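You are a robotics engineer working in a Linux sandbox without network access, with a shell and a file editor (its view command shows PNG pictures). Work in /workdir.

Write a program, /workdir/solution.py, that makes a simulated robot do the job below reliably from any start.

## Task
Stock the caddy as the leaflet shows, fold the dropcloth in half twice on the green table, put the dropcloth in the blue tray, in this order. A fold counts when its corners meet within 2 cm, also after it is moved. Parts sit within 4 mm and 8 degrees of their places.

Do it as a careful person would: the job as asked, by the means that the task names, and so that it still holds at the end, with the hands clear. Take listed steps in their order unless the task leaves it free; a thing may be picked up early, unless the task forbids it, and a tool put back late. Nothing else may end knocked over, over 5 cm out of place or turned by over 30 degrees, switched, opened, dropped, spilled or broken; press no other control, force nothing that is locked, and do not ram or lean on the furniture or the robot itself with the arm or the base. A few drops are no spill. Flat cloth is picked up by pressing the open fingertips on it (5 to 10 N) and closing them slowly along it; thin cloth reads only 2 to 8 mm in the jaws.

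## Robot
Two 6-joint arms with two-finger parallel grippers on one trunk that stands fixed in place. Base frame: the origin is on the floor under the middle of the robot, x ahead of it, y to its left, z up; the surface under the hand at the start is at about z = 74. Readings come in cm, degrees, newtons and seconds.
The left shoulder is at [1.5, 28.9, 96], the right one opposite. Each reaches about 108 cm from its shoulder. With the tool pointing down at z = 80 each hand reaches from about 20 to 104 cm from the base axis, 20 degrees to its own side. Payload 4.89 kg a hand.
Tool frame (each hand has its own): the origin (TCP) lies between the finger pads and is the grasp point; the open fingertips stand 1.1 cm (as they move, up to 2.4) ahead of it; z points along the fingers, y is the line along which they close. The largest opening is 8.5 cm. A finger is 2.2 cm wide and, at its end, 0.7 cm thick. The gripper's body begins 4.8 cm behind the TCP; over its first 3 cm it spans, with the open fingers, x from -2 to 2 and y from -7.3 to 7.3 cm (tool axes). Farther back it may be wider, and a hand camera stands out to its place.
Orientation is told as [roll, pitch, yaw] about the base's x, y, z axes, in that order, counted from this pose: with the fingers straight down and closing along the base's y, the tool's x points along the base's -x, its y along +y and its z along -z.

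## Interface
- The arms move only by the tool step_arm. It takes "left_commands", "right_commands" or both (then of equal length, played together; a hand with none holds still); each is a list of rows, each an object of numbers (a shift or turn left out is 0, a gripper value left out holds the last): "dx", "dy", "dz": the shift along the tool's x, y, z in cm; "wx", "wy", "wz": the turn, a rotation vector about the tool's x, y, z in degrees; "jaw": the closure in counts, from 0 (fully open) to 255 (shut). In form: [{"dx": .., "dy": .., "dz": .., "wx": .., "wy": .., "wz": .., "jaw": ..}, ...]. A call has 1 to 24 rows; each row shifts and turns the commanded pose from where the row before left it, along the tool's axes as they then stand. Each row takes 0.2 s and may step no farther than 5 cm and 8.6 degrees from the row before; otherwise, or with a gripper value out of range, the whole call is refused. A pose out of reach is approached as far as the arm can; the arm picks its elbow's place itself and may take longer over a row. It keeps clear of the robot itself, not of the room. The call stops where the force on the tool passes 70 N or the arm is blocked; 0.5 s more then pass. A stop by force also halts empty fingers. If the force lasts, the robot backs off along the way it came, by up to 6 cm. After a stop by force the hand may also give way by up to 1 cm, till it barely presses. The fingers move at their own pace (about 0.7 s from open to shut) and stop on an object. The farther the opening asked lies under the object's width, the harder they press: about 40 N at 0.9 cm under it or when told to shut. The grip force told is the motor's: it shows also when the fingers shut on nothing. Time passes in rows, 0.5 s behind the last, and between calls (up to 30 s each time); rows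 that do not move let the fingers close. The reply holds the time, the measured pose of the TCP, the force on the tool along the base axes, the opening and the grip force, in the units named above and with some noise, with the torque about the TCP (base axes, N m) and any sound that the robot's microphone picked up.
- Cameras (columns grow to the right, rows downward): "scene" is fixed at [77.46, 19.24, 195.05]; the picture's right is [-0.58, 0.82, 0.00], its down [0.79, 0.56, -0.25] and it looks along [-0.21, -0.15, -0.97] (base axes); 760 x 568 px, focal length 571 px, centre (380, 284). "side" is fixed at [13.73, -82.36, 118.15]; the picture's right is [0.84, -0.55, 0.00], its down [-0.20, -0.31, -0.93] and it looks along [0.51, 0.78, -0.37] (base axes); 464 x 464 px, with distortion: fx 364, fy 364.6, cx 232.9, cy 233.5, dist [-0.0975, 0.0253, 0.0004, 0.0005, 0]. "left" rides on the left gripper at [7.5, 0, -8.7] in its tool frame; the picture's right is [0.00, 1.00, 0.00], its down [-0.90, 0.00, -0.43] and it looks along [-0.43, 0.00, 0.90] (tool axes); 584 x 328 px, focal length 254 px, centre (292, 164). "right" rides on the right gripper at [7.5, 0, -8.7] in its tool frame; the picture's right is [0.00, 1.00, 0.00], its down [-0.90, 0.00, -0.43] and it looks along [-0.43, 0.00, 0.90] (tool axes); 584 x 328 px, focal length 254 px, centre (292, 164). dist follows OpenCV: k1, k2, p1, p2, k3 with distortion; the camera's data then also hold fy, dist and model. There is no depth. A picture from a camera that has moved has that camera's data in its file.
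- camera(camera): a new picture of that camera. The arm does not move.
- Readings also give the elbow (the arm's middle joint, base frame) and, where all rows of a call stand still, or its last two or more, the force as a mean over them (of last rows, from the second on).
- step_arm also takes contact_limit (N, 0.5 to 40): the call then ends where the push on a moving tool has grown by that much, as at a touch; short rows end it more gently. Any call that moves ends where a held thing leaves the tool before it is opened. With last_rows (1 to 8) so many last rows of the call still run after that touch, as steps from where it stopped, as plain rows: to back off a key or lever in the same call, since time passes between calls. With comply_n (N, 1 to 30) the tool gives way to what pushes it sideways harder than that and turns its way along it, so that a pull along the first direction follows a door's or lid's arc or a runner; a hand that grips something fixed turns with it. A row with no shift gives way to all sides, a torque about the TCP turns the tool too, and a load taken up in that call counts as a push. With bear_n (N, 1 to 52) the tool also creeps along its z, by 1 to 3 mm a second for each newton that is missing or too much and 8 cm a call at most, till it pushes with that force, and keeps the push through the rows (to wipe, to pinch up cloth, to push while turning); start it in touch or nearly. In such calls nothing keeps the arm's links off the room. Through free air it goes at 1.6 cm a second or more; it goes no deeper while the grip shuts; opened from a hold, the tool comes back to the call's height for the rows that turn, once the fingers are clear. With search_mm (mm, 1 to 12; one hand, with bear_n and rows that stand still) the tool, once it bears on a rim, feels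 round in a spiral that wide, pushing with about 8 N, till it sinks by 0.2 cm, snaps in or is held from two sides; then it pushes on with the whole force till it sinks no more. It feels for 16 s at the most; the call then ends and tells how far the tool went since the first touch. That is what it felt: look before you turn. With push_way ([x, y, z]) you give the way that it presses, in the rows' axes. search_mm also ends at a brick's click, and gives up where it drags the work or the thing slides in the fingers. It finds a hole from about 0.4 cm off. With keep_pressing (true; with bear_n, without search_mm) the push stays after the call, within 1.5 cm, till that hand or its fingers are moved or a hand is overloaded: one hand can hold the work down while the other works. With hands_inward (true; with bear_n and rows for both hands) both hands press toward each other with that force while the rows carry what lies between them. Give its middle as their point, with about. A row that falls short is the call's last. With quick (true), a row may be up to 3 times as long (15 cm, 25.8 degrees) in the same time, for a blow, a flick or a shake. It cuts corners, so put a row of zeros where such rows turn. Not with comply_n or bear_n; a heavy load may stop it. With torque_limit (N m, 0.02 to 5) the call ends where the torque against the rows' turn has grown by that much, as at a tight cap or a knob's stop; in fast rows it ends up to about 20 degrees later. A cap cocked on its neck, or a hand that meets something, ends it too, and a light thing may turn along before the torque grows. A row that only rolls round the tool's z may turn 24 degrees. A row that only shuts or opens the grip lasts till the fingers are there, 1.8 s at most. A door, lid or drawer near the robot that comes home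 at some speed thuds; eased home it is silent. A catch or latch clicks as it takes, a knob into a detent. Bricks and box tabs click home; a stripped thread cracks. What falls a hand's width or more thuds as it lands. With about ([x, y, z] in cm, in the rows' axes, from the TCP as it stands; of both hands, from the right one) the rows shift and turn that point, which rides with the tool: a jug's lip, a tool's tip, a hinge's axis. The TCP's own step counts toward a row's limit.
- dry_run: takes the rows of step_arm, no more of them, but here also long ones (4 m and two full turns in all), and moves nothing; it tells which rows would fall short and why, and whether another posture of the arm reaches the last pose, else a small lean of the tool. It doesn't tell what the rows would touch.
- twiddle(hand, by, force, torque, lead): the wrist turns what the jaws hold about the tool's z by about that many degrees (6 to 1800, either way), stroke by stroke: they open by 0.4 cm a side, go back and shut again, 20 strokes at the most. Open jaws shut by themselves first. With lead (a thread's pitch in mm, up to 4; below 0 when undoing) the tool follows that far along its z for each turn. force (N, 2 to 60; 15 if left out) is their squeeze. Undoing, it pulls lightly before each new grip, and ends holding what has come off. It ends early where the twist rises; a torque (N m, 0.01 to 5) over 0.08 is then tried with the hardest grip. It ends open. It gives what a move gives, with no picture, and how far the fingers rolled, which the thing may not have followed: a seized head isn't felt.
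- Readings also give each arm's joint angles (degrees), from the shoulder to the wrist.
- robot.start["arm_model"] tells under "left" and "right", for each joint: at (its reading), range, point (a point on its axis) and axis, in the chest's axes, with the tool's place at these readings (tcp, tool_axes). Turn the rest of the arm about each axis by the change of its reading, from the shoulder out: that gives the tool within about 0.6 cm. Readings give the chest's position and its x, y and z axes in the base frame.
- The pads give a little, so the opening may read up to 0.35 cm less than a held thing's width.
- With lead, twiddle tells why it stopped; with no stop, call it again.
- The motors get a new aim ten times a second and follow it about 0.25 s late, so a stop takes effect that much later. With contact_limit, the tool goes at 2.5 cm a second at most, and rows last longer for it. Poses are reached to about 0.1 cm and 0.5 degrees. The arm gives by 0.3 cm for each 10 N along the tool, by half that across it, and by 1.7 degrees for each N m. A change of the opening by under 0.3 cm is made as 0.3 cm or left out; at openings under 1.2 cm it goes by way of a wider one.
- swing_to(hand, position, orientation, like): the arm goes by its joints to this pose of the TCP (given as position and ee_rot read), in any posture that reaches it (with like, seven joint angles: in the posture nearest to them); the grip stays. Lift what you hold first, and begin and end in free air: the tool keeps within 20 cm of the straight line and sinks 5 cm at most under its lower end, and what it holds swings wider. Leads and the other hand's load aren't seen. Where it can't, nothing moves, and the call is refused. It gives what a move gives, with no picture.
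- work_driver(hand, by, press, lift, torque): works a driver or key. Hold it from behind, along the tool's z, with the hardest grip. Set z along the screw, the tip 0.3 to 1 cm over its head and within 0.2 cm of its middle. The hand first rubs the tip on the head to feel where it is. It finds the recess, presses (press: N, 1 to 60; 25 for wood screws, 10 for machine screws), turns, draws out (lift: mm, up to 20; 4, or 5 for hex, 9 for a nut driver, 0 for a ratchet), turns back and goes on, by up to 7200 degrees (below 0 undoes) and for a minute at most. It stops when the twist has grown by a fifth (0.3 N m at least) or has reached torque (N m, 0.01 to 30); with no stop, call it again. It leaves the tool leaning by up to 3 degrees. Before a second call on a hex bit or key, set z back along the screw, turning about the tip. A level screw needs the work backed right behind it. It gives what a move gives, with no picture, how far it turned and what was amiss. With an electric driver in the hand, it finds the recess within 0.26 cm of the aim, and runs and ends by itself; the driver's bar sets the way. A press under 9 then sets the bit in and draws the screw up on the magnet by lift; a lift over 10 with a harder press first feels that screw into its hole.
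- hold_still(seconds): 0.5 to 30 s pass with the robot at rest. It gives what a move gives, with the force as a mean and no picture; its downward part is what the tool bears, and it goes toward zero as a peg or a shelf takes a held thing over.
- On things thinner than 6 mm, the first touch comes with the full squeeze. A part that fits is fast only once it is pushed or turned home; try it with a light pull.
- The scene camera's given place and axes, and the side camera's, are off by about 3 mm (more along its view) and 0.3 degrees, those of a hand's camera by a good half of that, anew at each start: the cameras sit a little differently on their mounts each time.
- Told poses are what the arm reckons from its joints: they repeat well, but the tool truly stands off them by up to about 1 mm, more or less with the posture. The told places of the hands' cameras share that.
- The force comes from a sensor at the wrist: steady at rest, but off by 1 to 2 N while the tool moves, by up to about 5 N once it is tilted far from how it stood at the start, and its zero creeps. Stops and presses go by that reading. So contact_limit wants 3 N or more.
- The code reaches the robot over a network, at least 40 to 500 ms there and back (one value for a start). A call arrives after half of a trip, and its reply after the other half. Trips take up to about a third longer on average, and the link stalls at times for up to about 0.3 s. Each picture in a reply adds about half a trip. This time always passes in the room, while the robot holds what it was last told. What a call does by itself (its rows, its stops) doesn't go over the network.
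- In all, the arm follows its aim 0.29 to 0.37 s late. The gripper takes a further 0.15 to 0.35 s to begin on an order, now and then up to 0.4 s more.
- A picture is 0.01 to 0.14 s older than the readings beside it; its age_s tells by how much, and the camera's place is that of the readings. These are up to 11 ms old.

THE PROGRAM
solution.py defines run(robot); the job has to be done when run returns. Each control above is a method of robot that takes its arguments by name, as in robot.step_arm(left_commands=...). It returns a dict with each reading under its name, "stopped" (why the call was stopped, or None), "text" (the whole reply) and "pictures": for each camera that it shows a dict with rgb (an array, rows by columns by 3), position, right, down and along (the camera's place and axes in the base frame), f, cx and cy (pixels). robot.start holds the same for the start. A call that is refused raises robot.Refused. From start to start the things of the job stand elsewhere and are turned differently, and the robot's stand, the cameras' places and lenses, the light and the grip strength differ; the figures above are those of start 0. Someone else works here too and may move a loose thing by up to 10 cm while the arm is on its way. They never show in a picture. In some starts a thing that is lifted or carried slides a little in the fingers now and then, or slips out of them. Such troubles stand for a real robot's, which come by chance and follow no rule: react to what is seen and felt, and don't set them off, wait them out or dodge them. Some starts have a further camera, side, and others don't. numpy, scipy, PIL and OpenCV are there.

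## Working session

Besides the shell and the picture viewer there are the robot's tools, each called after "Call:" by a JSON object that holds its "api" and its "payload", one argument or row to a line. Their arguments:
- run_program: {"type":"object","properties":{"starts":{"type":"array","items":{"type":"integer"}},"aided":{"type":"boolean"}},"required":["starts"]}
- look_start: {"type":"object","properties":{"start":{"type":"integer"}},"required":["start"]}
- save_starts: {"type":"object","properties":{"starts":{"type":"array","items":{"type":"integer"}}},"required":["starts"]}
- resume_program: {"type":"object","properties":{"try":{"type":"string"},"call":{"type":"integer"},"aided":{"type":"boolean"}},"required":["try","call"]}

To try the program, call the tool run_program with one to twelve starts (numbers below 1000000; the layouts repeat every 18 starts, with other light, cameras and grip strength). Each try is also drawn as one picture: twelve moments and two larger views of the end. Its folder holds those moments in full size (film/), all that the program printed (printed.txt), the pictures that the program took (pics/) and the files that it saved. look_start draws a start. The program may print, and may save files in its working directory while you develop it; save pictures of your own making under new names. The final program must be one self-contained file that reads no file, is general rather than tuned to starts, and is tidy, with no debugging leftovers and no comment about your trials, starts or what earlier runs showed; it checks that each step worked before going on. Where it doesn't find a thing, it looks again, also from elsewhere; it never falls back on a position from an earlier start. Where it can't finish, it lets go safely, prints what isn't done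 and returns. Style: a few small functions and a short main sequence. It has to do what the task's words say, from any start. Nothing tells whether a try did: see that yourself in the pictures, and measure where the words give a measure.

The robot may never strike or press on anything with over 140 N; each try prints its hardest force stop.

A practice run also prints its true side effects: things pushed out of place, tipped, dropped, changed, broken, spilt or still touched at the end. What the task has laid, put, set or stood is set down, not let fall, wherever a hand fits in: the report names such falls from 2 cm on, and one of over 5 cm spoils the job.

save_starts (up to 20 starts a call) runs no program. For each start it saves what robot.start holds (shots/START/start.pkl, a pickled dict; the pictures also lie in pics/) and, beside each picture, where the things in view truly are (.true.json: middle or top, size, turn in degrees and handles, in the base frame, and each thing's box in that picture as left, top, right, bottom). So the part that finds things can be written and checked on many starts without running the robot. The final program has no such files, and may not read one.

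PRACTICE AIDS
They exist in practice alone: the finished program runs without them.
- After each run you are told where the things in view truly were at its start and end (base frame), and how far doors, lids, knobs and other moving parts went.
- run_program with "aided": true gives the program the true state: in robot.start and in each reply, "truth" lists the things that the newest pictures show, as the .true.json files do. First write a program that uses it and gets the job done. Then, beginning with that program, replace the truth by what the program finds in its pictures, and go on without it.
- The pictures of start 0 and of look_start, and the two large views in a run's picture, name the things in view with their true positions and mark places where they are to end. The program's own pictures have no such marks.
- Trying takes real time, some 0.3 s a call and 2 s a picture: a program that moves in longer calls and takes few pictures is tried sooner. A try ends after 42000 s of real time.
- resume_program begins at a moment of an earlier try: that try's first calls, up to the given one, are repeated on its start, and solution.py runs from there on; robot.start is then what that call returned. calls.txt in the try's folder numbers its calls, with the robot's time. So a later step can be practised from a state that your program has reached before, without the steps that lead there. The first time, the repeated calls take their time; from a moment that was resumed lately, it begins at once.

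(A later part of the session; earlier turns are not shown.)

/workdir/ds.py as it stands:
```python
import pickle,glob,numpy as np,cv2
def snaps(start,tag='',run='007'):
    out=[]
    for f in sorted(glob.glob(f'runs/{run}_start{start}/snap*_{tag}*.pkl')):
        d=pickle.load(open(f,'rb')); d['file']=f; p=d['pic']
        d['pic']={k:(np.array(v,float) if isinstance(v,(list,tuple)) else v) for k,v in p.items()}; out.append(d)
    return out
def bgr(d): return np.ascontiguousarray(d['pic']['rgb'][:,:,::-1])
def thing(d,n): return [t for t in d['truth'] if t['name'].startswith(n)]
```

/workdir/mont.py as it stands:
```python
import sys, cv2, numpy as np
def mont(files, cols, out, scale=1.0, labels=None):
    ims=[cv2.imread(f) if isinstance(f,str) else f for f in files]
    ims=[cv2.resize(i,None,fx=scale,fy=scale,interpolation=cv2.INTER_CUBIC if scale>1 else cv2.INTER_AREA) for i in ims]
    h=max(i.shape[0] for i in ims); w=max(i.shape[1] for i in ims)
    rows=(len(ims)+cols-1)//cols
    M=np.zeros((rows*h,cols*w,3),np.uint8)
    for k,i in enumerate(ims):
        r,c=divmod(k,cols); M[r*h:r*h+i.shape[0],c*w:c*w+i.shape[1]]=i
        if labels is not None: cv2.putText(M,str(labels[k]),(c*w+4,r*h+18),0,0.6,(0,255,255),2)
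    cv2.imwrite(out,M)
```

```bash
cd /workdir && cat src/p4_stock.py
```

```text
# ---------------------------------------------------------------- stocking the caddy

CARRY = TABLE + 14
Grasp = namedtuple("Grasp", "tool hover over exit")


class Part:
    """A part, its seat in the caddy's frame, and the height at which it meets that seat."""

    def __init__(self, name, shape, colour, seat, rim, rivals=()):
        self.name, self.shape, self.tint, self.rivals = name, shape, colour, rivals
        self.seat, self.rim = vec(*seat), rim
        self.pose, self.held, self.seated = None, None, False


def leaflet_parts(patches):
    """The parts in the leaflet's order; each pot belongs in the well behind the patch of its colour."""
    white = patches[(patches[:, 2] - norm(patches[:, :2])).argmax()]
    return [Part("sanding block", BLOCK, white + (0.03, -0.02, -1.1), SLOT, CADDY_TOP),
            Part("tape roll", TAPE, white + (-0.49, 0.49, -0.4), HUB, TABLE + 2.4),
            Part("filler bottle", BOTTLE, white + (0.62, -0.85, -0.7), HUB, TABLE + 2.4),
            *(Part("roller sleeve", SLEEVE, white + (0.03, -0.58, -0.4), peg, TABLE + 6) for peg in PEGS),
            *(Part("sample pot", POT, patch, (WELL_X, y), CADDY_TOP, patches) for patch, y in zip(patches, WELLS_Y))]


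def solid_of(shape, pose):
    radius = shape.radius + 0.07 * (shape is POT)
    return Solid(pose.place[:2], heading(pose.axes[:, 0]), vec(*shape.half), radius,
                 pose.place[2], pose.place[2] + shape.height)


class Bench:
    """Where the caddy, the parts and the furniture were last seen."""

    def __init__(self, caddy, corner, shelf, parts):
        self.caddy, self.corner, self.shelf, self.parts, self.tray = caddy, corner, shelf, parts, None

    def in_caddy(self, xy, z):
        return Pose(placed(vec(*xy, z), self.caddy[:2], self.caddy[2]), spin(self.caddy[2]))

    def caddy_solids(self):
        blocks = [((0, 0), (9.2, 13), 0, CADDY_FLOOR), ((-5.4, 0), (3.8, 13), 0, CADDY_TOP),
                  (SLOT, (5.2, 1.9), 0, CADDY_TOP), *((peg, (0, 0), 0.35, TABLE + 6) for peg in PEGS)]
        return [Solid(self.in_caddy(xy, 0).place[:2], self.caddy[2], vec(*half), radius, TABLE, top)
                for xy, half, radius, top in blocks]

    def stocked_caddy(self):
        return Solid(self.caddy[:2], self.caddy[2], vec(9.2, 13), 0, TABLE, CADDY_FLOOR + 10)

    def part_solids(self, without=None):
        poses = [(part, self.in_caddy(part.seat, CADDY_FLOOR) if part.seated else part.pose) for part in self.parts]
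        return [solid_of(part.shape, pose) for part, pose in poses if pose and part is not without]

    def furniture(self):
        """The table, and the leaflet's stand with its shelf, legs and sloping board."""
        return [Solid(self.corner + (35, 63), 0, vec(35, 63), 0, 0, TABLE),
                Solid(self.shelf + (10, 0), 0, vec(10, 22.4), 0, SHELF_TOP - 1.8, SHELF_TOP),
                Solid(self.shelf + (12.5, 0), 0, vec(10, 20), 0, TABLE, SHELF_TOP),
                Solid(self.shelf + (11, 0), 0, vec(10, 21.5), 0, SHELF_TOP, SHELF_TOP + 27, 0.72)]

    def solids(self, without=None):
        return self.furniture() + self.caddy_solids() + self.part_solids(without)


def survey_views(arms, caddy):
    """Pictures that together cover the table around the caddy."""
    rise(arms, RIGHT)
    eyes = ((2, 4, 38, 18), (4, 25, 40, 15), (18, 22, 40, 10), (18, 4, 40, 10), (22, -9, 35, 12))
    return [arms.view(RIGHT, vec(caddy[:2] + (x, y), TABLE + z), 0, pitch, 1.5) for x, y, z, pitch in eyes]


def rise(arms, hand, height=CARRY + 4.5):
    """Lift a hand over the things on the table; near an end of its reach it is drawn toward the middle."""
    if arms.aim[hand].place[2] < height - 0.5:
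        inward = vec(unit(SHOULDER[hand] + (50, 0) - arms.aim[hand].place[:2]), 0)
        poses = [shifted(at_height(arms.aim[hand], height), inward * draw) for draw in (0, 4, 9)]
        arms.move(hand, next((pose for pose in poses if arms.reaches({hand: [pose]})), poses[0]), step=3)


def study_bench(arms):
    """Find the caddy, calibrate the right camera on it, then find the furniture and the parts."""
    for eye in ((42, -35), (58, -35), (45, -10), (35, -55), (45, 15)):
        first = arms.view(RIGHT, vec(*eye, TABLE + 48), width=1.5)
        caddy = find_caddy([first], vec(*eye) + (8, 0), (28, 32))
        if caddy is not None:
            break
    else:
        raise Setback("the caddy was not found")
    views = ((-3, -4, 30, 70, 15), (-3, 4, 30, -70, 15), (-5, 0, 34, 0, 20))
    close = [arms.view(RIGHT, vec(caddy[:2] + (x, y), TABLE + z), yaw, pitch) for x, y, z, yaw, pitch in views]
    wide = survey_views(arms, caddy)
    caddy, arms.camera_error[RIGHT] = calibrate([first, wide[0], *close], caddy)
    pictures = [picture.correct(arms.camera_error[RIGHT]) for picture in [first, *close, *wide]]
    bench = Bench(caddy, *find_furniture(pictures, caddy), leaflet_parts(patch_tints(close[-1], caddy)))
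    note("bench", bench.caddy, bench.corner - caddy[:2], bench.shelf - caddy[:2])
    find_parts(pictures, bench)
    return bench


def find_parts(pictures, bench):
    """Note where each part that is not yet seated stands."""
    low, high = bench.corner + (2.6, -1), vec(bench.shelf[0] + 2, bench.caddy[1] + 45)
    for part in bench.parts:
        part.pose = None
    for part in bench.parts:
        if not part.seated:
            others = bench.part_solids()
            found = find_standing(pictures, part, (low + high) / 2, (high - low) / 2, 0.2)
            part.pose = next((pose for pose in found if gap(pose.place + (0, 0, 2), others) > 1), None)


def survey(arms, bench):
    pictures = survey_views(arms, bench.caddy)
    locate_caddy(pictures[0], bench, bench.part_solids())
    find_parts(pictures, bench)


def locate_caddy(picture, bench, solids):
    caddy, quality = fit_caddy([picture], bench.caddy, solids)
    note("caddy", caddy, quality)
    if quality < 0.6:
        caddy = find_caddy([picture], bench.caddy[:2], (13, 13))
    if caddy is None:
        raise Setback("the caddy is not where it was")
    bench.caddy = caddy


def locate_part(arms, part):
    """Measure a part from close above."""
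    if part.pose is None:
        raise Setback("it was not found")
    rise(arms, RIGHT)
    picture = arms.view(RIGHT, vec(part.pose.place[:2] - (8, 0), TABLE + 26.5), 0, 0, part.shape.width + 1.4)
    found = find_standing([picture], part, part.pose.place[:2], (1.5, 1.5), 0.1)
    if not found:
        raise Setback("it is no longer where it was")
    part.pose = found[0]


def grasp_poses(shape, pose, lean):
    """Tool poses that would hold a standing part, each with a cost for being awkward or off the wanted lean."""
    yaws, offsets, rolls = range(-120, 121, 15), (0,), (0,)
    if shape is BLOCK:
        yaws = [wrap(heading(pose.axes[:, 0]) + flip) for flip in (0, 180)]
        offsets, rolls = (0, -1.5, 1.5, -3, 3, -3.8, 3.8), (0, -7, 7)
    sides = (-4.38, 4.38) if shape is TAPE else (0,)
    pitches = (0, -15, 15, -30, 30, -45, 45, -60, 60)
    for yaw, pitch, roll, offset, side, share in product(yaws, pitches, rolls, offsets, sides, (1, 0.7)):
        axes = tool_axes(yaw, pitch, roll)
        pad = pose.place + placed(vec(offset, side, shape.height - shape.depth * share + 1), (0, 0), yaw)
        cost = abs(yaw) / 400 + abs(offset) / 15 + abs(pitch - lean) / 50 + 0.5 * bool(pitch - lean or roll) + 0.7 * (1 - share)
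        yield cost, Pose(pad - axes[:, 2] * (fingertip(shape.width) - 1), axes)


def check_grasp(bench, part, tool):
    """The way to and from a grasp, and the least room that the hand and the part have on it."""
    shape, solids = part.shape, bench.solids(part)
    hand = spread_out(tool, hand_points(shape.width + 1.4))
    body = hand[(hand - tool.place) @ tool.axes[:, 2] < -5]
    back = -6 * tool.axes[:, 2]
    over = back + (0, 0, max(0, CARRY - hand[:, 2].min() - back[2]))
    room = min(gap(hand, solids).min(), gap(body, [solid_of(shape, part.pose)]).min(), forearm_room(RIGHT, tool, solids),
               *(gap(hand + back + (over - back) * share, solids).min() for share in (0, 0.3, 0.6)))
    rim = spread_out(part.pose, shape.top[:, 0])
    overlap = rim[:, 0].max() - bench.shelf[0] + 1.2 if rim[:, 1].min() < bench.shelf[1] + 23.5 else 0
    exits = [vec(0, 0, 0.4)]
    if overlap > 0:
        exits = [vec(-overlap, overlap * slant, 0.4) for slant in (0, -0.6, 0.6, -1.2, 1.2, -2, 2)]
    both = np.concatenate([hand, rim])
    rooms = [min(gap(both + way + (0, 0, lift), solids).min() for lift in (0, 3, 6)) for way in exits]
    best = int(np.argmax(np.minimum(rooms, 0.8)))
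    return min(room, rooms[best]), Grasp(tool, shifted(tool, back), shifted(tool, over), exits[best])


def plan_grasp(arms, bench, part, lean=0):
    """The least awkward grasp that has room and is in reach, or None."""
    rated = []
    for cost, tool in sorted(grasp_poses(part.shape, part.pose, lean), key=lambda entry: entry[0]):
        if len(rated) > 6 and max(entry[0] for entry in rated) > 1.1 - cost:
            break
        room, grasp = check_grasp(bench, part, tool)
        if room > 0.25:
            rated.append((min(room, 1.1) - cost, room, grasp))
    for _, room, grasp in sorted(rated, key=lambda entry: -entry[0])[:25]:
        if arms.reaches({RIGHT: [grasp.over, grasp.hover, grasp.tool, shifted(grasp.tool, grasp.exit + (0, 0, CARRY - TABLE))]}):
            note("grasp", part.name, room, grasp.tool.place, grasp.tool.axes[:, 2], heading(-grasp.tool.axes[:, 0]), grasp.exit)
            return grasp
    return None


def holds(arms, part):
    return abs(arms.width(RIGHT) - part.shape.width) < 0.4 and arms.squeeze(RIGHT) > 4


def pick_up(arms, part, grasp):
    """Take a part and lift it over the others; its pose in the tool frame goes into part.held."""
    shape = part.shape
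    arms.move(RIGHT, grasp.over, width=shape.width + 1.4)
    if arms.feel(RIGHT, grasp.hover, grasp.tool):
        guesses = [shifted(part.pose, vec(shift, 0)) for shift in around(0.4)]
        pose, quality = best_fit([arms.look(RIGHT)], shape, guesses, STANDING)
        note("before closing", pose.place - part.pose.place, quality)
        if quality > FAIR_FIT - 0.1 and norm(pose.place - part.pose.place) < 0.6:
            arms.grip([RIGHT], shape.width - (0.4 if shape is TAPE else 0.7))
    if not holds(arms, part):
        arms.grip([RIGHT], shape.width + 1.4)
        arms.move(RIGHT, grasp.hover, grasp.over, step=1.5)
        raise Setback("the fingers did not get hold of it")
    part.held, part.pose = relative(grasp.tool, part.pose), None
    out = shifted(grasp.tool, grasp.exit)
    up = shifted(out, (0, 0, CARRY - TABLE - grasp.exit[2]))
    arms.move(RIGHT, out, out, up, up, step=(0.8, 1, 3, 1))


def carrying(held, pose):
    """The tool pose that brings a held part to this pose."""
    return compose(pose, relative(held, Pose(np.zeros(3), np.eye(3))))


def plan_release(arms, bench, part, spot, turns):
    """Of the part's possible turns at a spot, the one that leaves the hand most room; None if there is none."""
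    hand, solids, rated = hand_points(part.shape.width + 0.8), bench.solids(part), []
    for angle in turns:
        tool = carrying(part.held, Pose(spot.place, spot.axes @ spin(angle)))
        room = min(gap(spread_out(tool, hand), solids).min(), forearm_room(RIGHT, tool, solids))
        if room > 0.05:
            rated.append((min(room, 0.7) - abs(wrap(heading(tool.axes[:, 1]) - 90)) / 100, angle, tool))
    for _, angle, tool in sorted(rated, key=lambda entry: -entry[0])[:12]:
        if arms.reaches({RIGHT: [shifted(tool, (0, 0, CARRY - spot.place[2])), tool]}):
            return angle
    return None


def measure_held(arms, bench, part):
    """Measure the part in the fingers and the caddy under it in one picture."""
    if not holds(arms, part):
        raise Setback("it slipped out of the fingers")
    picture = arms.look(RIGHT)
    held, quality = find_in_hand(picture, part.shape, part.held)
    note("held", held.place - part.held.place, turn_between(part.held.axes, held.axes), quality)
    if quality > FAIR_FIT:
        part.held = held
    locate_caddy(picture, bench, bench.part_solids() + [solid_of(part.shape, compose(picture.tool, part.held))])


def insert(arms, bench, part):
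    """Lower the held part into its seat; tells whether it went in."""
    turns = (0, 180) if part.shape is BLOCK else range(0, 360, 5)
    angle = plan_release(arms, bench, part, bench.in_caddy(part.seat, CADDY_FLOOR), turns)
    if angle is None:
        return False

    def tool(xy, z):
        spot = bench.in_caddy(xy, z)
        return carrying(part.held, Pose(spot.place, spot.axes @ spin(angle)))

    for shift in [vec(0, 0), *around(0.14)[:5]]:
        arms.move(RIGHT, tool((WELL_X, part.seat[1]), CARRY), step=4)
        measure_held(arms, bench, part)
        above, start = tool(part.seat + shift, CARRY), tool(part.seat + shift, part.rim + 0.7)
        arms.move(RIGHT, above, above, start, step=2.5)
        error = vec((compose(arms.pose(RIGHT), part.held).place - compose(start, part.held).place)[:2], 0)
        end = shifted(tool(part.seat + shift, CADDY_FLOOR - 0.7), -error)
        arms.feel(RIGHT, shifted(start, -error), end, limit=5, step=0.3)
        foot = compose(arms.pose(RIGHT), part.held).place[2]
        note("insert", part.name, shift, error, foot)
        if holds(arms, part) and foot < (part.rim + 0.35 if part.shape is TAPE else CADDY_FLOOR + 0.8):
            return True
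        arms.move(RIGHT, above, above, step=2)
    return False


def let_go(arms, part):
    arms.grip([RIGHT], part.shape.width + 0.8)
    part.held = None
    clear = shifted(arms.aim[RIGHT], -6 * arms.aim[RIGHT].axes[:, 2])
    arms.move(RIGHT, clear, at_height(clear, max(clear.place[2], CARRY + 4.5)), step=(2, 3))


def set_aside(arms, bench, part):
    """Stand the held part on the roomiest free spot of the table."""
    spots = level_grid(bench.caddy[:2] + (13, 12), (14, 18), TABLE + 2, 2).reshape(-1, 3)
    shelf = Solid(bench.shelf + (7, 0), 0, vec(10, 24), 0, TABLE, SHELF_TOP)
    cloth_side = Solid(bench.caddy[:2] + (0, 56), 0, vec(60, 30), 0, TABLE, SHELF_TOP)
    room = gap(spots, bench.caddy_solids()[1:] + bench.part_solids(part) + [shelf, cloth_side]
               + [bench.caddy_solids()[0]._replace(top=SHELF_TOP)])
    for index in np.argsort(-room)[:40]:
        spot = Pose(vec(spots[index, :2], TABLE), np.eye(3))
        angle = plan_release(arms, bench, part, spot, (0, 180) if part.shape is BLOCK else range(0, 360, 15))
        if angle is not None:
            down = carrying(part.held, Pose(spot.place, spin(angle)))
            above = shifted(down, (0, 0, CARRY - TABLE))
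            arms.move(RIGHT, at_height(arms.aim[RIGHT], max(arms.aim[RIGHT].place[2], above.place[2])), above, above,
                      shifted(down, (0, 0, 2.5)), step=3)
            arms.feel(RIGHT, shifted(down, (0, 0, -0.3)), limit=4, step=0.3)
            part.pose = Pose(spot.place, spin(angle))
            return let_go(arms, part)
    raise Unfinished(f"there is no room to put the {part.name} down")


def is_seated(pictures, bench, part):
    seat = bench.in_caddy(part.seat, CADDY_FLOOR)
    pose, quality = fit_part(pictures, part.shape, seat, (0.3, 0.3, 0.2, 1, 1, 2), bench.part_solids(part))
    note("seated?", part.name, pose.place - seat.place, quality)
    return quality > 0.42 and norm(pose.place - seat.place) < 0.7


def make_room(arms, bench, part):
    """Move the nearest loose neighbour of a part out of the way."""
    others = [other for other in bench.parts if other.pose and other is not part]
    for other in sorted(others, key=lambda other: norm(other.pose.place - part.pose.place))[:2]:
        locate_part(arms, other)
        grasp = plan_grasp(arms, bench, other)
        if grasp:
            pick_up(arms, other, grasp)
            return set_aside(arms, bench, other)
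    raise Setback("there is no room to take hold of it")


def advance(arms, bench, part):
    """Bring a part into its seat, or at least a step nearer to that."""
    locate_part(arms, part)
    upright = Pose(bench.in_caddy(part.seat, CADDY_FLOOR + part.shape.height - part.shape.depth + 1).place, tool_axes())
    lean = 0 if arms.reaches({RIGHT: [at_height(upright, CARRY), upright]}) else 15
    grasp = plan_grasp(arms, bench, part, lean)
    if grasp is None:
        return make_room(arms, bench, part)
    pick_up(arms, part, grasp)
    if grasp.tool.axes[2, 2] > -toward(lean + 2)[0] or not insert(arms, bench, part):
        return set_aside(arms, bench, part)
    let_go(arms, part)
    part.seated = is_seated([arms.look(RIGHT)], bench, part)


def recover(arms, bench):
    """After a setback: put down what is held and look the table over again."""
    for part in bench.parts:
        if part.held and holds(arms, part):
            set_aside(arms, bench, part)
        part.held = None
    survey(arms, bench)


def stock_caddy(arms, bench):
    for part in bench.parts:
        for _ in range(7):
            try:
                advance(arms, bench, part)
            except Setback as setback:
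                print(f"{part.name}: {setback}")
                recover(arms, bench)
            if part.seated:
                break
        else:
            raise Unfinished(f"the {part.name} is not in the caddy")
```

```bash
cd /workdir && cat xc.py x2.py x3.py x5.py x4.py dev.py build.py fake.py t43.py t32.py t45.py
```

```text
KEYS=[[68.7, 32.1], [57.9, 36.1], [46.9, 33.7], [40.5, 24.3], [55.1, 27.3], [47.2, 24.0], [66.5, 20.8], [53.8, 24.7], [61.6, 25.0], [60.2, 24.1], [58.3, 16.8], [51.7, 30.9], [59.6, 11.7], [43.9, 8.2], [53.5, 22.3], [51.4, 10.1], [61.6, 23.8], [53.0, 20.1]]
def layout_of(arms):
    c=truth_cloth(arms); return int(norm(np.array(KEYS)-c[3][:2]).argmin())
def truth_cloth(arms):
    T=arms.robot.start.get('truth',[])+arms.robot.camera(camera='scene')['truth']
    return [t for t in T if t['name']=='dropcloth'][0]['own_corners']
def begin(robot):
    if 'left_position' not in robot.start: robot.start=robot.hold_still(seconds=0.5)
    return Arms(robot)
def truth(arms,tag=''):
    for k in range(2):
        for t in getattr(arms,'truth',None) or []:
            if t['name']=='dropcloth':
                c=np.array(t['own_corners']); note('CLOTH',tag,c.tolist(),t['lies_open'],t['top_z'],'sides',norm(c-np.roll(c,-1,0)),'diag',norm(c[:2]-c[2:])); return c
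        if not k: arms.truth=arms.robot.camera(camera='scene').get('truth')
def aided_bench(arms):
    T=arms.robot.start.get('truth',[])+arms.robot.camera(camera='scene')['truth']
    for t in T:
        if t['name']=='paint caddy': cx,cy=t['centre'][:2]; break
        if t['name']=='green table': cx,cy=vec(*t['top'][:2])-(21.5,43); break
    return Bench(vec(cx,cy,0),vec(cx-13.4,cy-19.9),vec(cx+35.8,cy+3),[])
def clear_parts(arms,bench):
    arms.move(LEFT, Pose(vec(45, 45, 108), tool_axes()))
    arms.view(RIGHT,vec(bench.caddy[:2]+(15,12),TABLE+42),0,10,1.5)
    shapes={'sanding':BLOCK,'painter':TAPE,'wall':BOTTLE,'mini':SLEEVE,'sage':POT,'brick':POT,'slate':POT,'trim':POT}
    for _ in range(9):
        T=[t for t in arms.truth if t['name'].split()[0] in shapes and t['centre'][2]>74 and t['centre'][1]>bench.caddy[1]+6 and t['centre'][0]<bench.shelf[0]-1.5 and t['centre'][0]>bench.caddy[0]-10]
        if not T: break
        t=max(T,key=lambda t:t['centre'][1]); s=shapes[t['name'].split()[0]]
        p=vec(*t['centre'][:2],TABLE+s.height-s.depth+2.3)-((0,4.38,0) if s is TAPE else 0); A=tool_axes(wrap(t['yaw']+90,180) if s is BLOCK else 0)
        try:
            arms.move(RIGHT,Pose(vec(p[:2],92),A),Pose(p,A),width=s.width+2,step=(4.8,3)); arms.grip([RIGHT],s.width-0.8)
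            arms.follow({RIGHT:[Pose(vec(p[:2],98),A),Pose(vec(bench.caddy[0]+12,bench.corner[1]-12,98),A)]},step=4.8); arms.grip([RIGHT],8)
        except Setback as e: note('clear',e); rise(arms,RIGHT)
        arms.view(RIGHT,vec(bench.caddy[:2]+(15,12),TABLE+42),0,10,1.5)
def tr(arms,tag=''):
    arms.truth=arms.robot.camera(camera='scene').get('truth'); return truth(arms,tag)
import traceback
BUDGET=82*60
def late(extra=0): return _tm.time()-_T0>BUDGET+extra
def guarded(name,f,*a):
    try:
        r=f(*a); return True if r is None else r
    except Setback as e: note('SETBACK',name,e); _bi.print(name[:5],'!',str(e)[:24],end='; ')
    except Exception as e:
        note('EXC',name,traceback.format_exc()); _bi.print('EXC',name,str(e)[:70])
def score(arms,tag):
    c=truth(arms,tag)
    if c is None: return 99,99,None
    D=norm(c[:,None]-c); A=D.max(); np.fill_diagonal(D,99); note('SCORE',tag,'pairs',D.min(1),'all',A); _bi.print(tag,np.round(D.min(1).max(),1) if tag=='F1' else np.round(A,1),end='; ')
    return D.min(1).max(),A,c[:,:2].mean(0)
def carrying_plans(bench,sheet,stack,kind,into):
    C=fit_rectangle(sheet.outline)[0]; C=np.roll(C,-norm(C-stack).argmin(),0); S,O=C[0],C[2]; Pp,Q=sorted((C[1],C[3]),key=lambda p:-norm(p-S)); mid=C.mean(0)
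    grab={'S':S,'short':(S+Q)/2,'long':(S+Pp)/2,'two':(S+Pp)/2,'back':(O+Q)/2,'crease':(O+Pp)/2}[kind]
    inward,L=unit(mid-grab),2*norm(mid-grab); hang=L-6
    target=bench.tray.yaw if into else 90
    centre=bench.tray.xy if into else vec(np.clip(50,bench.caddy[0]+7,bench.caddy[0]+12),lane(bench)+1)
    base=wrap(target-2*heading(inward)+heading(Pp-S),180)
    for flip,near in product((0,180),(-45,45,135,-135)):
        swing=wrap(base+flip)
        if kind in('two','back'):
            if flip or near!=-45: continue
            hold=edge_hold(np.array(sorted((S,Pp) if kind=='two' else (O,Q),key=lambda p:-p[1])),inward,(-90,90),swing,V['w3'])
        else: hold=Hold({LEFT:pinch_at(grab+inward*(V['depth']+0.3*(kind=='S')),inward,near,V['w3'])},swing)
        d=toward(heading(inward)+swing); edge=centre+d*L/2; floor=0.4+0.5*into
        later=landing(hold,edge,d,floor); later.append({h:stroking(t,d)[0] for h,t in later[-1].items()})
        yield Plan(hold,hold.lifting(edge-d*(L+2-2*into),hang+4+6*into),[hold.at(edge-d*(L+1-2*into),hang+2+into),hold.at(edge-d*(L-7),hang-4+into)],later,edge,d)
def carry(arms,bench,sheet,stack,kind,into):
    if kind not in('two','back'): park(arms,bench,RIGHT)
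    plan=handle(arms,bench,carrying_plans(bench,sheet,stack,kind,into),V['force3'])
    note('LAND',plan.edge,plan.direction,0)
    set_down(arms,plan.later[:2],plan.direction)
def run(robot):
    arms=begin(robot); k=layout_of(arms); i=[1,2,3,4,5,6,7,8,11,13,15,17,0,9,10,12,14,16].index(k)
    arms.move(LEFT, Pose(vec(45, 45, 108), tool_axes()))
    bench=guarded('study',study_bench,arms)
    if bench is None: return
    guarded('stock',stock_caddy,arms,bench); note('STOCKED',[p.seated for p in bench.parts])
    if not guarded('tray',find_tray,arms,bench): return
    cloth_trials(arms,bench,i)
def cloth_trials(arms,bench,i):
    fails=0
    while not late() and fails<6:
        V.update([dict(tilt=0,land=1.2,wr=4.5,sweep=7,rise=1),dict(tilt=0,land=1.2,wr=6.5,sweep=2,rise=6),dict(tilt=35,land=1.8,wr=3.5,sweep=5,rise=4)][i%3])
        w=(5.0,4.6,5.4,5.0)[i%4]; V.update(w1=w,w2=w,w3=w,depth=3.6,inset=(1.5,2.1)[i//6%2],pics=0); note('V',i,V)
        sheet=guarded('look',look_at_cloth,arms,bench)
        if sheet is None: return
        hem=find_hem(sheet)
        if hem is None:
            if late(-10*60): return
            if not guarded('open',open_out,arms,bench,sheet): fails+=1; guarded('put',put_down,arms,bench)
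            continue
        V['pics']=1; i+=1
        if guarded('fold1',fold_lengthwise,arms,bench,hem) is None: fails+=1; guarded('put',put_down,arms,bench); continue
        sheet=guarded('look',look_at_cloth,arms,bench)
        if score(arms,'F1')[0]>7 or late(5*60): continue
        if guarded('fold2',fold_across,arms,bench,sheet) is None: fails+=1; guarded('put',put_down,arms,bench); continue
        sheet=guarded('look',look_at_cloth,arms,bench); _,spread,stack=score(arms,'F2')
        kinds=[['S','short','two'],['two','S','long'],['short','back','S'],['back','long','short']][i%4]
        for kind in kinds:
            if spread>6 or late(10*60): break
            note('VARIANT',kind)
            if not guarded('carry',carry,arms,bench,sheet,stack,kind,False): guarded('put',put_down,arms,bench)
            sheet=guarded('look',look_at_cloth,arms,bench); _,spread,stack=score(arms,kind)
import traceback
def setup95(robot):
    arms=begin(robot); bench=Bench(vec(39,-38,0),vec(25.6,-57.9),vec(74.8,-35),leaflet_parts(np.random.rand(4,3)))
    for p in bench.parts: p.seated=True
    bench.tray=Solid(vec(48.2,49.1),-11,vec(14.3,10.3),2,TABLE,TABLE+4)
    arms.camera_error[RIGHT]=np.array(ERR95)
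    return arms,bench
def show(arms,tag):
    c=truth(arms,tag)
    if c is not None:
        d=norm(c[:,None]-c); _bi.print(tag,' '.join('(%.1f %.1f %.1f)'%(q[0],q[1],q[2]-74) for q in c),'nearest',np.sort(d)[:,1],'max %.1f'%d.max())
def run(robot):
    arms,bench=setup95(robot); V.update(pics=1)
    try: experiment(arms,bench)
    except Exception: _bi.print(traceback.format_exc()[-400:])
HEM95=np.array([[37.5,26.6],[38.9,-7.9]])
ERR95=[-0.318, 0.103, 0.023, -0.022, 0.053, -0.089]
def take_hold2(arms,pinch,force,drift=0,hand=LEFT):
    way=approach(arms.aim[hand],pinch); opening=pinch.opening
    arms.go({hand:way[:-1]},step=(4.8,4.8,3.5,1.6),width=opening); idle=arms.force(hand)[2]
    arms.follow({hand:way[-1:]},step=0.35,contact_limit=force+4)
    for _ in range(6):
        lack=force+idle-arms.force(hand)[2]
        if abs(lack)<2.5: break
        nudge(arms,{hand:[{"dz":0.03*lack},{},{}]})
    arms.look(hand); _bi.print('pressed z %.2f F %.1f'%(arms.pose(hand).place[2]+0,arms.force(hand)[2]))
    rows=closing_rows(opening); n=len(rows)-2; slide=pinch.axes.T@vec(pinch.inward*drift*(opening-0.5)/2,0)
    for r in rows[1:n+1]: r['dy']=slide[1]/n; r['dz']=r.get('dz',0)+slide[2]/n
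    arms.send({hand:rows}); arms.aim[hand]=arms.pose(hand); arms.look(hand)
    _bi.print('closed w %.2f g %.0f F %.1f'%(arms.width(hand),arms.squeeze(hand),arms.force(hand)[2]),(arms.reading['stopped'] or '')[:50])
    arms.follow({hand:[shifted(arms.aim[hand],(0,0,2.5))]},step=1); arms.look(hand); show(arms,'lifted w %.2f'%arms.width(hand))
def carry_test(arms,bench,depth,opening,force,drift,tilt):
    left,inward,way=vec(41.2,5.5),vec(0,-1),toward(bench.tray.yaw+90)
    pinch=pinch_at(left+inward*depth,inward,0,opening); pinch=pinch._replace(axes=tipped(pinch.axes,inward*tilt))
    take_hold2(arms,pinch,force,drift)
    hold=Hold({LEFT:kept(arms,LEFT,0)},wrap(heading(way)-90))
    lead(arms,[hold.at(hold.middle-8*inward,3.5,0.3)],2.5); arms.look(LEFT); show(arms,'drawn')
    c=truth(arms)
    if norm(c[:,None]-c).max()>3.5: return
    for ahead,height in ((-16,6.5),(-8,6.5),(3,2.5),(7.5,1)):
        lead(arms,[hold.at(bench.tray.xy+way*ahead,height)],2.5); arms.look(LEFT); show(arms,'at %d'%ahead)
    arms.grip([LEFT],3.2); arms.move(LEFT,shifted(arms.aim[LEFT],(0,0,12)),step=2)
    look_down(arms,{LEFT:bench.tray.xy},32); show(arms,'C')
def experiment(arms,bench):
    carry_test(arms,bench,2.6,7,10,1,2.5)

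# dev hooks
import pickle as _pk, time as _tm, sys as _sys, builtins as _bi
np.set_printoptions(precision=2,suppress=True,linewidth=200)
_LOG=open('log.txt','w',buffering=1); _T0=_tm.time(); _N=[0]
def _f(x):
    if isinstance(x,(float,np.floating)): return f'{x:.2f}'
    if isinstance(x,(list,tuple)): return '('+' '.join(map(_f,x))+')'
    return str(x)
def _who():
    f=_sys._getframe(2); n=[]
    while f and len(n)<2:
        c=f.f_code.co_name
        if c not in('send','follow','go','move','feel','grip','look','view','_look','<listcomp>','rise'): n.append(c)
        f=f.f_back
    return n[0]
def note(*a):
    if isinstance(a[0],dict) and 'stopped' in a[0]:
        r=a[0]
        for h in a[1]: _bi.print('  >',_who(),h[0],len(a[1][h]),r[h+'_position'],r[h+'_ee_rot'],'F',r[h+'_ft_force'],'w',r[h+'_grip_width'],r[h+'_grip_force'],'t',r['time_s'],round(_tm.time()-_T0),(r['stopped'] or '')[:110],file=_LOG)
    else: _bi.print(*map(_f,a),file=_LOG)
def print(*a): _bi.print(*a); note('PRINT',*a)
def _look(self,hand):
    r=self.robot.camera(camera=hand); d=r['pictures'][hand]; _N[0]+=1; tag=_who(); self.truth=r.get('truth')
    _pk.dump(dict(pic=d,truth=r.get('truth'),tcp=tuple(self.pose(hand)),w=self.width(hand),tag=tag,hand=hand,err=self.camera_error[hand]),open(f'snap{_N[0]:03d}_{tag}.pkl','wb'))
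    note('  snap',_N[0],tag,hand[0])
    return Picture(d,self.pose(hand),self.width(hand)).correct(self.camera_error[hand])
Arms.look=_look
_reaches=Arms.reaches
def _r(self,ways):
    ok=_reaches(self,ways)
    if not ok: note('  unreachable',[(h[0],[p.place for p in w]) for h,w in ways.items()])
    return ok
Arms.reaches=_r
import sys,glob,re
src=''.join(open(f).read() for f in sorted(glob.glob('/workdir/src/p*.py')))
if 'final' in sys.argv: src=re.sub(r'^ *note\(.*\n','',src,flags=re.M)
else:
    src+=open('/workdir/dev.py').read()
    for f in sys.argv[1:]: src+='\n'+open(f).read()
open('/workdir/solution.py','w').write(src); compile(src,'s','exec'); print(src.count('\n'),'lines')
exec(open('dv.py').read())
import sys
AM=pickle.load(open('shots/0/start.pkl','rb'))['arm_model']; LAY=pickle.load(open('layouts.pkl','rb'))
J=[0,1,3,4,5,6]
def rot(a,t):
    K=np.array([[0,-a[2],a[1]],[a[2],0,-a[0]],[-a[1],a[0],0]]); return np.eye(3)+np.sin(t)*K+(1-np.cos(t))*K@K
def fk(h,q):
    m=AM[h]; R=np.eye(3); p=np.zeros(3); ax=[]; pt=[]
    for k,j in enumerate(J):
        a=unit(np.array(m['axis'][j])); c=np.array(m['point'][j])+(0,0,96); ax.append(R@a); pt.append(R@c+p)
        r=rot(a,np.radians(q[k]-m['at'][j])); p=p+R@(c-r@c); R=R@r
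    return R@(np.array(m['tcp'])+(0,0,96))+p,R@np.array(m['tool_axes']).T,np.array(ax),np.array(pt)
def ik(h,q,pose):
    rg=np.array(AM[h]['range'])[J]
    for _ in range(12):
        p,R,ax,pt=fk(h,q); e=np.r_[pose.place-p,30*Rotation.from_matrix(pose.axes@R.T).as_rotvec()]
        if norm(e)<0.05: break
        Jc=np.r_[np.cross(ax,p-pt).T,30*ax.T]
        q=np.clip(q+np.degrees(np.linalg.solve(Jc.T@Jc+0.05*np.eye(6),Jc.T@e)).clip(-15,15),rg[:,0],rg[:,1])
    return q,norm(e)<0.3
def track(h,q,a,b):
    n=1+int(max(norm(b.place-a.place)/8,norm(turn_between(a.axes,b.axes))/15))
    for k in range(n):
        q,ok=ik(h,q,between(a,b,(k+1)/n))
        if not ok: return q,False
    return q,True
VERB=False
def truth(*a): return np.zeros((4,3))
def note(*a):
    if VERB and isinstance(a[0],str) and a[0] in('PLAN',): print('  ',*[np.round(x,0) if isinstance(x,float) else x for x in a[1:]])
def step_pose(P,row): return compose(P,Pose(vec(*[row.get(n,0) for n in('dx','dy','dz')]),turn(vec(*[row.get(n,0) for n in('wx','wy','wz')]))))
class Fake:
    class Refused(Exception): pass
    def __init__(s):
        s.q={h:np.array(AM[h]['at'])[J] for h in HANDS}; s.P={h:Pose(*fk(h,s.q[h])[:2]) for h in HANDS}; s.w={LEFT:8.5,RIGHT:8.5}; s.start=s.read(); s.fails=[]; s.rows=0
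    def read(s):
        r={'stopped':None}
        for h,p in s.P.items():
            r[h+'_position']=p.place; r[h+'_ee_rot']=Rotation.from_matrix(p.axes@np.diag([-1.,1,-1])).as_euler('xyz',degrees=True); r[h+'_ft_force']=[0,0,max(0,33*(74-p.place[2]-p.axes[2,2]*fingertip(s.w[h])))]; r[h+'_grip_width']=max(s.w[h],0.3); r[h+'_grip_force']=30
        return r
    def dry_run(s,**k):
        for h in HANDS:
            P,q=s.P[h],s.q[h]; rows=k.get(h+'_commands',[])
            if len(rows)>24 or sum(norm(vec(r['dx'],r['dy'],r['dz'])) for r in rows)>400: print('REFUSED'); raise s.Refused()
            for i,row in enumerate(rows):
                N=step_pose(P,row); q,ok=track(h,q,P,N); P=N
                if not ok: s.fails.append((h[0],i,np.round(N.place).tolist(),np.round(q).tolist())); return {'text':'short'}
        return {'text':'ok'}
    def camera(s,camera): return {'pictures':{camera:S0['pic']}}
    def step_arm(s,**k):
        for h in HANDS:
            for row in k.get(h+'_commands',[]):
                N=step_pose(s.P[h],row); s.q[h],ok=ik(h,s.q[h],N); s.P[h]=N
                if 'jaw' in row: s.w[h]=8.52-0.0334*row['jaw']
            assert len(k.get(h+'_commands',[]))<=24
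        s.rows+=max(len(k.get(h+'_commands',[])) for h in HANDS)+3
        r=s.read()
        if VERB: print('   ',*[(np.round(spread_out(s.P[h],vec(0,0,fingertip(s.w[h])))-(0,0,74),1).tolist(),np.round(r[h+'_ee_rot']).astype(int).tolist()) for h in HANDS if h+'_commands' in k],round(s.w[LEFT],1),*[x for x in k if 'comm' not in x])
        return r
S0=snaps(25,'',run='011')[0]
def poly(*c):
    c=[vec(*p) for p in c]; o=np.concatenate([np.linspace(a,b,int(norm(a-b)/0.2),endpoint=False) for a,b in zip(c,c[1:]+c[:1])])
    return Sheet(o,abs(cv2.contourArea(o.astype(np.float32))),o.mean(0),find_tips(o),True)
def rect(mid,lx,ly,yaw=0): return poly(*[placed(vec(i*lx/2,j*ly/2,0),mid,yaw)[:2] for i,j in((-1,-1),(1,-1),(1,1),(-1,1))])
def bench_of(k):
    c,T=LAY[k]; b=bench_at(*c[:2]); t=[t for t in T if 'tray' in t['name']][0]
    b.tray=Solid(vec(*t['top'][:2]),wrap(t['yaw']+90,180),vec(14.3,10.3),2,TABLE,TABLE+4)
    b.parts=leaflet_parts(np.random.rand(4,3))
    for p in b.parts: p.seated=True
    return b,np.array([t for t in T if t['name']=='dropcloth'][0]['own_corners'])[:,:2]
exec(open('fake.py').read())
import builtins as _bi
exec(open('x3.py').read()); exec(open('x5.py').read()); exec(open('x4.py').read())
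def begin(r): return Arms(r)
VERB='v' in sys.argv
Q=[rect((52,2),25,35),rect((46,-7),17.5,25)]
def look_at_cloth(arms,bench): look_down(arms,{h:vec(47,3+SIDE[h]*15) for h in HANDS},50); return Q.pop(0)
R=Fake(); a=Arms(R); look_down(a,{h:vec(59,3+SIDE[h]*15) for h in HANDS},50); R.start=R.read(); run(R); print(R.fails[:3],R.rows*0.2)
exec(open('dv.py').read())
import sys,re
LAY=pickle.load(open('layouts.pkl','rb'))
def states(s,run):
    b=bench_at(*LAY[s%18][0][:2]); out=[]; cur=[]
    log=open(f'runs/{run}_start{s}/log.txt').read().split('\n')
    files={int(re.search(r'snap(\d+)',f).group(1)):f for f in glob.glob(f'runs/{run}_start{s}/snap*.pkl')}
    for l in log:
        if l.startswith('  snap') and 'look_down' in l: cur.append(int(l.split()[1]))
        elif l.startswith('tray'): cur=[]
        elif l.startswith('sheet'): out.append([cur,[],'']); cur=[]
        elif l.startswith('PLAN') and out:
            out[-1][1]=[vec(*map(float,m.split())) for m in re.findall(r'\[([^\]]*)\]',l[:l.index(')')])]; out[-1][2]=l.split()[1][:7]
    return b,[([pickle.load(open(files[k],'rb')) for k in ks],m,n) for ks,m,n in out]
if __name__=='__main__':
    rows=[]; lo,hi=map(int,sys.argv[2].split('-')); cell=float(sys.argv[3])
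    for s in map(int,sys.argv[4:]):
        b,St=states(s,sys.argv[1]); ims=[]
        for ds,marks,name in St[lo:hi]:
            pics=[P(d) for d in ds]; sh=see_cloth(pics,b); c=[t for d in ds for t in thing(d,'dropcloth')]
            ims.append(show_sheet(pics,b,sh,c[0]['own_corners'] if c else None,half=(30,32),cell=cell,marks=marks)); cv2.putText(ims[-1],f'{s} {name}',(4,30),0,0.45,(255,255,255))
        ims+=[ims[0]*0]*(hi-lo-len(ims)); rows.append(np.hstack(ims))
    cv2.imwrite('v/a.png',np.vstack(rows))
exec(open('dv.py').read())
import sys
# usage: ncols zoom run:snap ...  full frames
ims=[]; z=float(sys.argv[2])
for a in sys.argv[3:]:
    run,ns=a.split(':')
    for n in ns.split(','):
        f=glob.glob(f'runs/{run}*/snap{int(n):03d}*.pkl')[0]; d=pickle.load(open(f,'rb')); im=bgr(d); p=P(d)
        im=(255*(im/255)**0.75).astype(np.uint8); im=cv2.resize(im,None,fx=z,fy=z,interpolation=cv2.INTER_AREA if z<1 else cv2.INTER_CUBIC)
        for t in thing(d,'dropcloth'):
            for u,v in p.pixels(np.array(t['own_corners'])): cv2.circle(im,(int(u*z),int(v*z)),3,(255,0,255),1)
        cv2.putText(im,'%s %s %s %s w%.2f'%(run[-3:],n,d['tag'],d['hand'][0],d['w']),(4,14),0,0.5,(255,255,255)); ims.append(im)
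n=int(sys.argv[1])
while len(ims)%n: ims.append(ims[0]*0)
cv2.imwrite('v/a.png',np.vstack([np.hstack(ims[i:i+n]) for i in range(0,len(ims),n)]))
```

```bash
cd /workdir; cat dv.py t41.py; python3 t32.py 017 0-7 0.28 91 92 93 94 95 96
```

```text
import glob
def note(*a): pass
for f in sorted(glob.glob('/workdir/src/p[1-8]*.py')): exec(compile(open(f).read(),f,'exec'))
from ds import *
from mont import mont
import time
np.set_printoptions(precision=2,suppress=True,linewidth=200)
def P(d,err=None): return Picture(d['pic'],Pose(*d['tcp']),d['w']).correct(d.get('err',np.zeros(6)) if err is None else err)
def draw(pic,edges,solids=(),gain=1,s=2,col=(0,0,255),im=None):
    if im is None: im=cv2.resize((np.clip(pic.rgb[:,:,::-1]*gain/255,0,1)**0.7*255).astype(np.uint8),None,fx=s,fy=s,interpolation=cv2.INTER_CUBIC)
    for u,v in pic.pixels(edges[pic.shows(edges[:,0],solids),0]): cv2.circle(im,(int(u*s*16-8),int(v*s*16-8)),10,col,-1,cv2.LINE_AA,4)
    return im
def bench_at(cx,cy): return Bench(vec(cx,cy,0),vec(cx-13.4,cy-19.9),vec(cx+35.8,cy+3),[])
def show_sheet(pics,bench,sheet=None,c=None,half=(30,36),cell=0.15,marks=()):
    grid=level_grid(bench.corner+(30,62),half,TABLE+0.2,cell)
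    acc=np.zeros(grid.shape); n=np.zeros(grid.shape[:2])
    for p in pics:
        s=p.shows(grid); acc+=p.colours(grid)*s[...,None]; n+=s
    im=np.ascontiguousarray((acc/np.maximum(n,1)[...,None]).astype(np.uint8)[:,:,::-1])
    px=lambda xy:tuple(int(v) for v in ((xy[:2]-grid[0,0,:2])/cell)[::-1])
    if sheet:
        for q in sheet.outline[::3]: cv2.circle(im,px(q),0,(0,0,255))
        for t in sheet.tips: cv2.line(im,px(t.xy),px(t.xy+3*t.inward),(255,0,0),1); cv2.putText(im,'%d'%(t.quality*100),px(t.xy-2*t.inward),0,0.4,(0,255,255))
        cv2.putText(im,'%d %s'%(sheet.area,sheet.whole),(4,14),0,0.45,(255,255,255))
    if c is not None:
        for k,q in enumerate(c): cv2.circle(im,px(vec(*q)),3,(255,0,255),1)
    for q in marks: cv2.circle(im,px(vec(*q)),6,(0,255,0),2)
    return im
import re,sys,numpy as np
np.set_printoptions(precision=0,suppress=True,linewidth=200)
num=lambda s:[float(x) for x in re.findall(r'-?\d+\.?\d*',s)]
run=sys.argv[1]
for s in sys.argv[2:]:
    L=open(f'runs/{run}_start{s}/log.txt').read().split('\n'); k=0; t=0; print('==',s)
    for i,l in enumerate(L):
        m=re.search(r' t [\d.]+ (\d+)',l)
        if m: t=int(m.group(1))//60
        if l.startswith('PLAN'): name=l.split()[1][:6]; n=num(l); hands=np.array([num(x) for x in re.findall(r'\[([^\]]*)\]',l) if len(num(x))==3]); span=num(l[l.index(')'):])[1]; w=''
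        if l.startswith('PINCH'): w=l[8]+' '+l.split()[-2]
        if l.startswith('CLOTH hung'):
            c=np.array(num(l)[:12]).reshape(4,3); H=hands[:len(hands)//2]-(0,0,2.5); d=np.linalg.norm(c[:,None]-H,axis=-1)
            nxt=next((x for x in L[i+1:] if x.startswith('CLOTH')),l); e=num(nxt[nxt.index('sides'):])[:4]
            free=[j for j in range(4) if j not in d.argmin(0)]
            print(k,t,name,'span',round(span),w,'held',d.argmin(0),d.min(0),'free z',c[free,2]-74,'apart',round(np.linalg.norm(c[free[0]]-c[free[1]])),'-> sides',np.array(e),'open',num(nxt)[12]); k+=1
```

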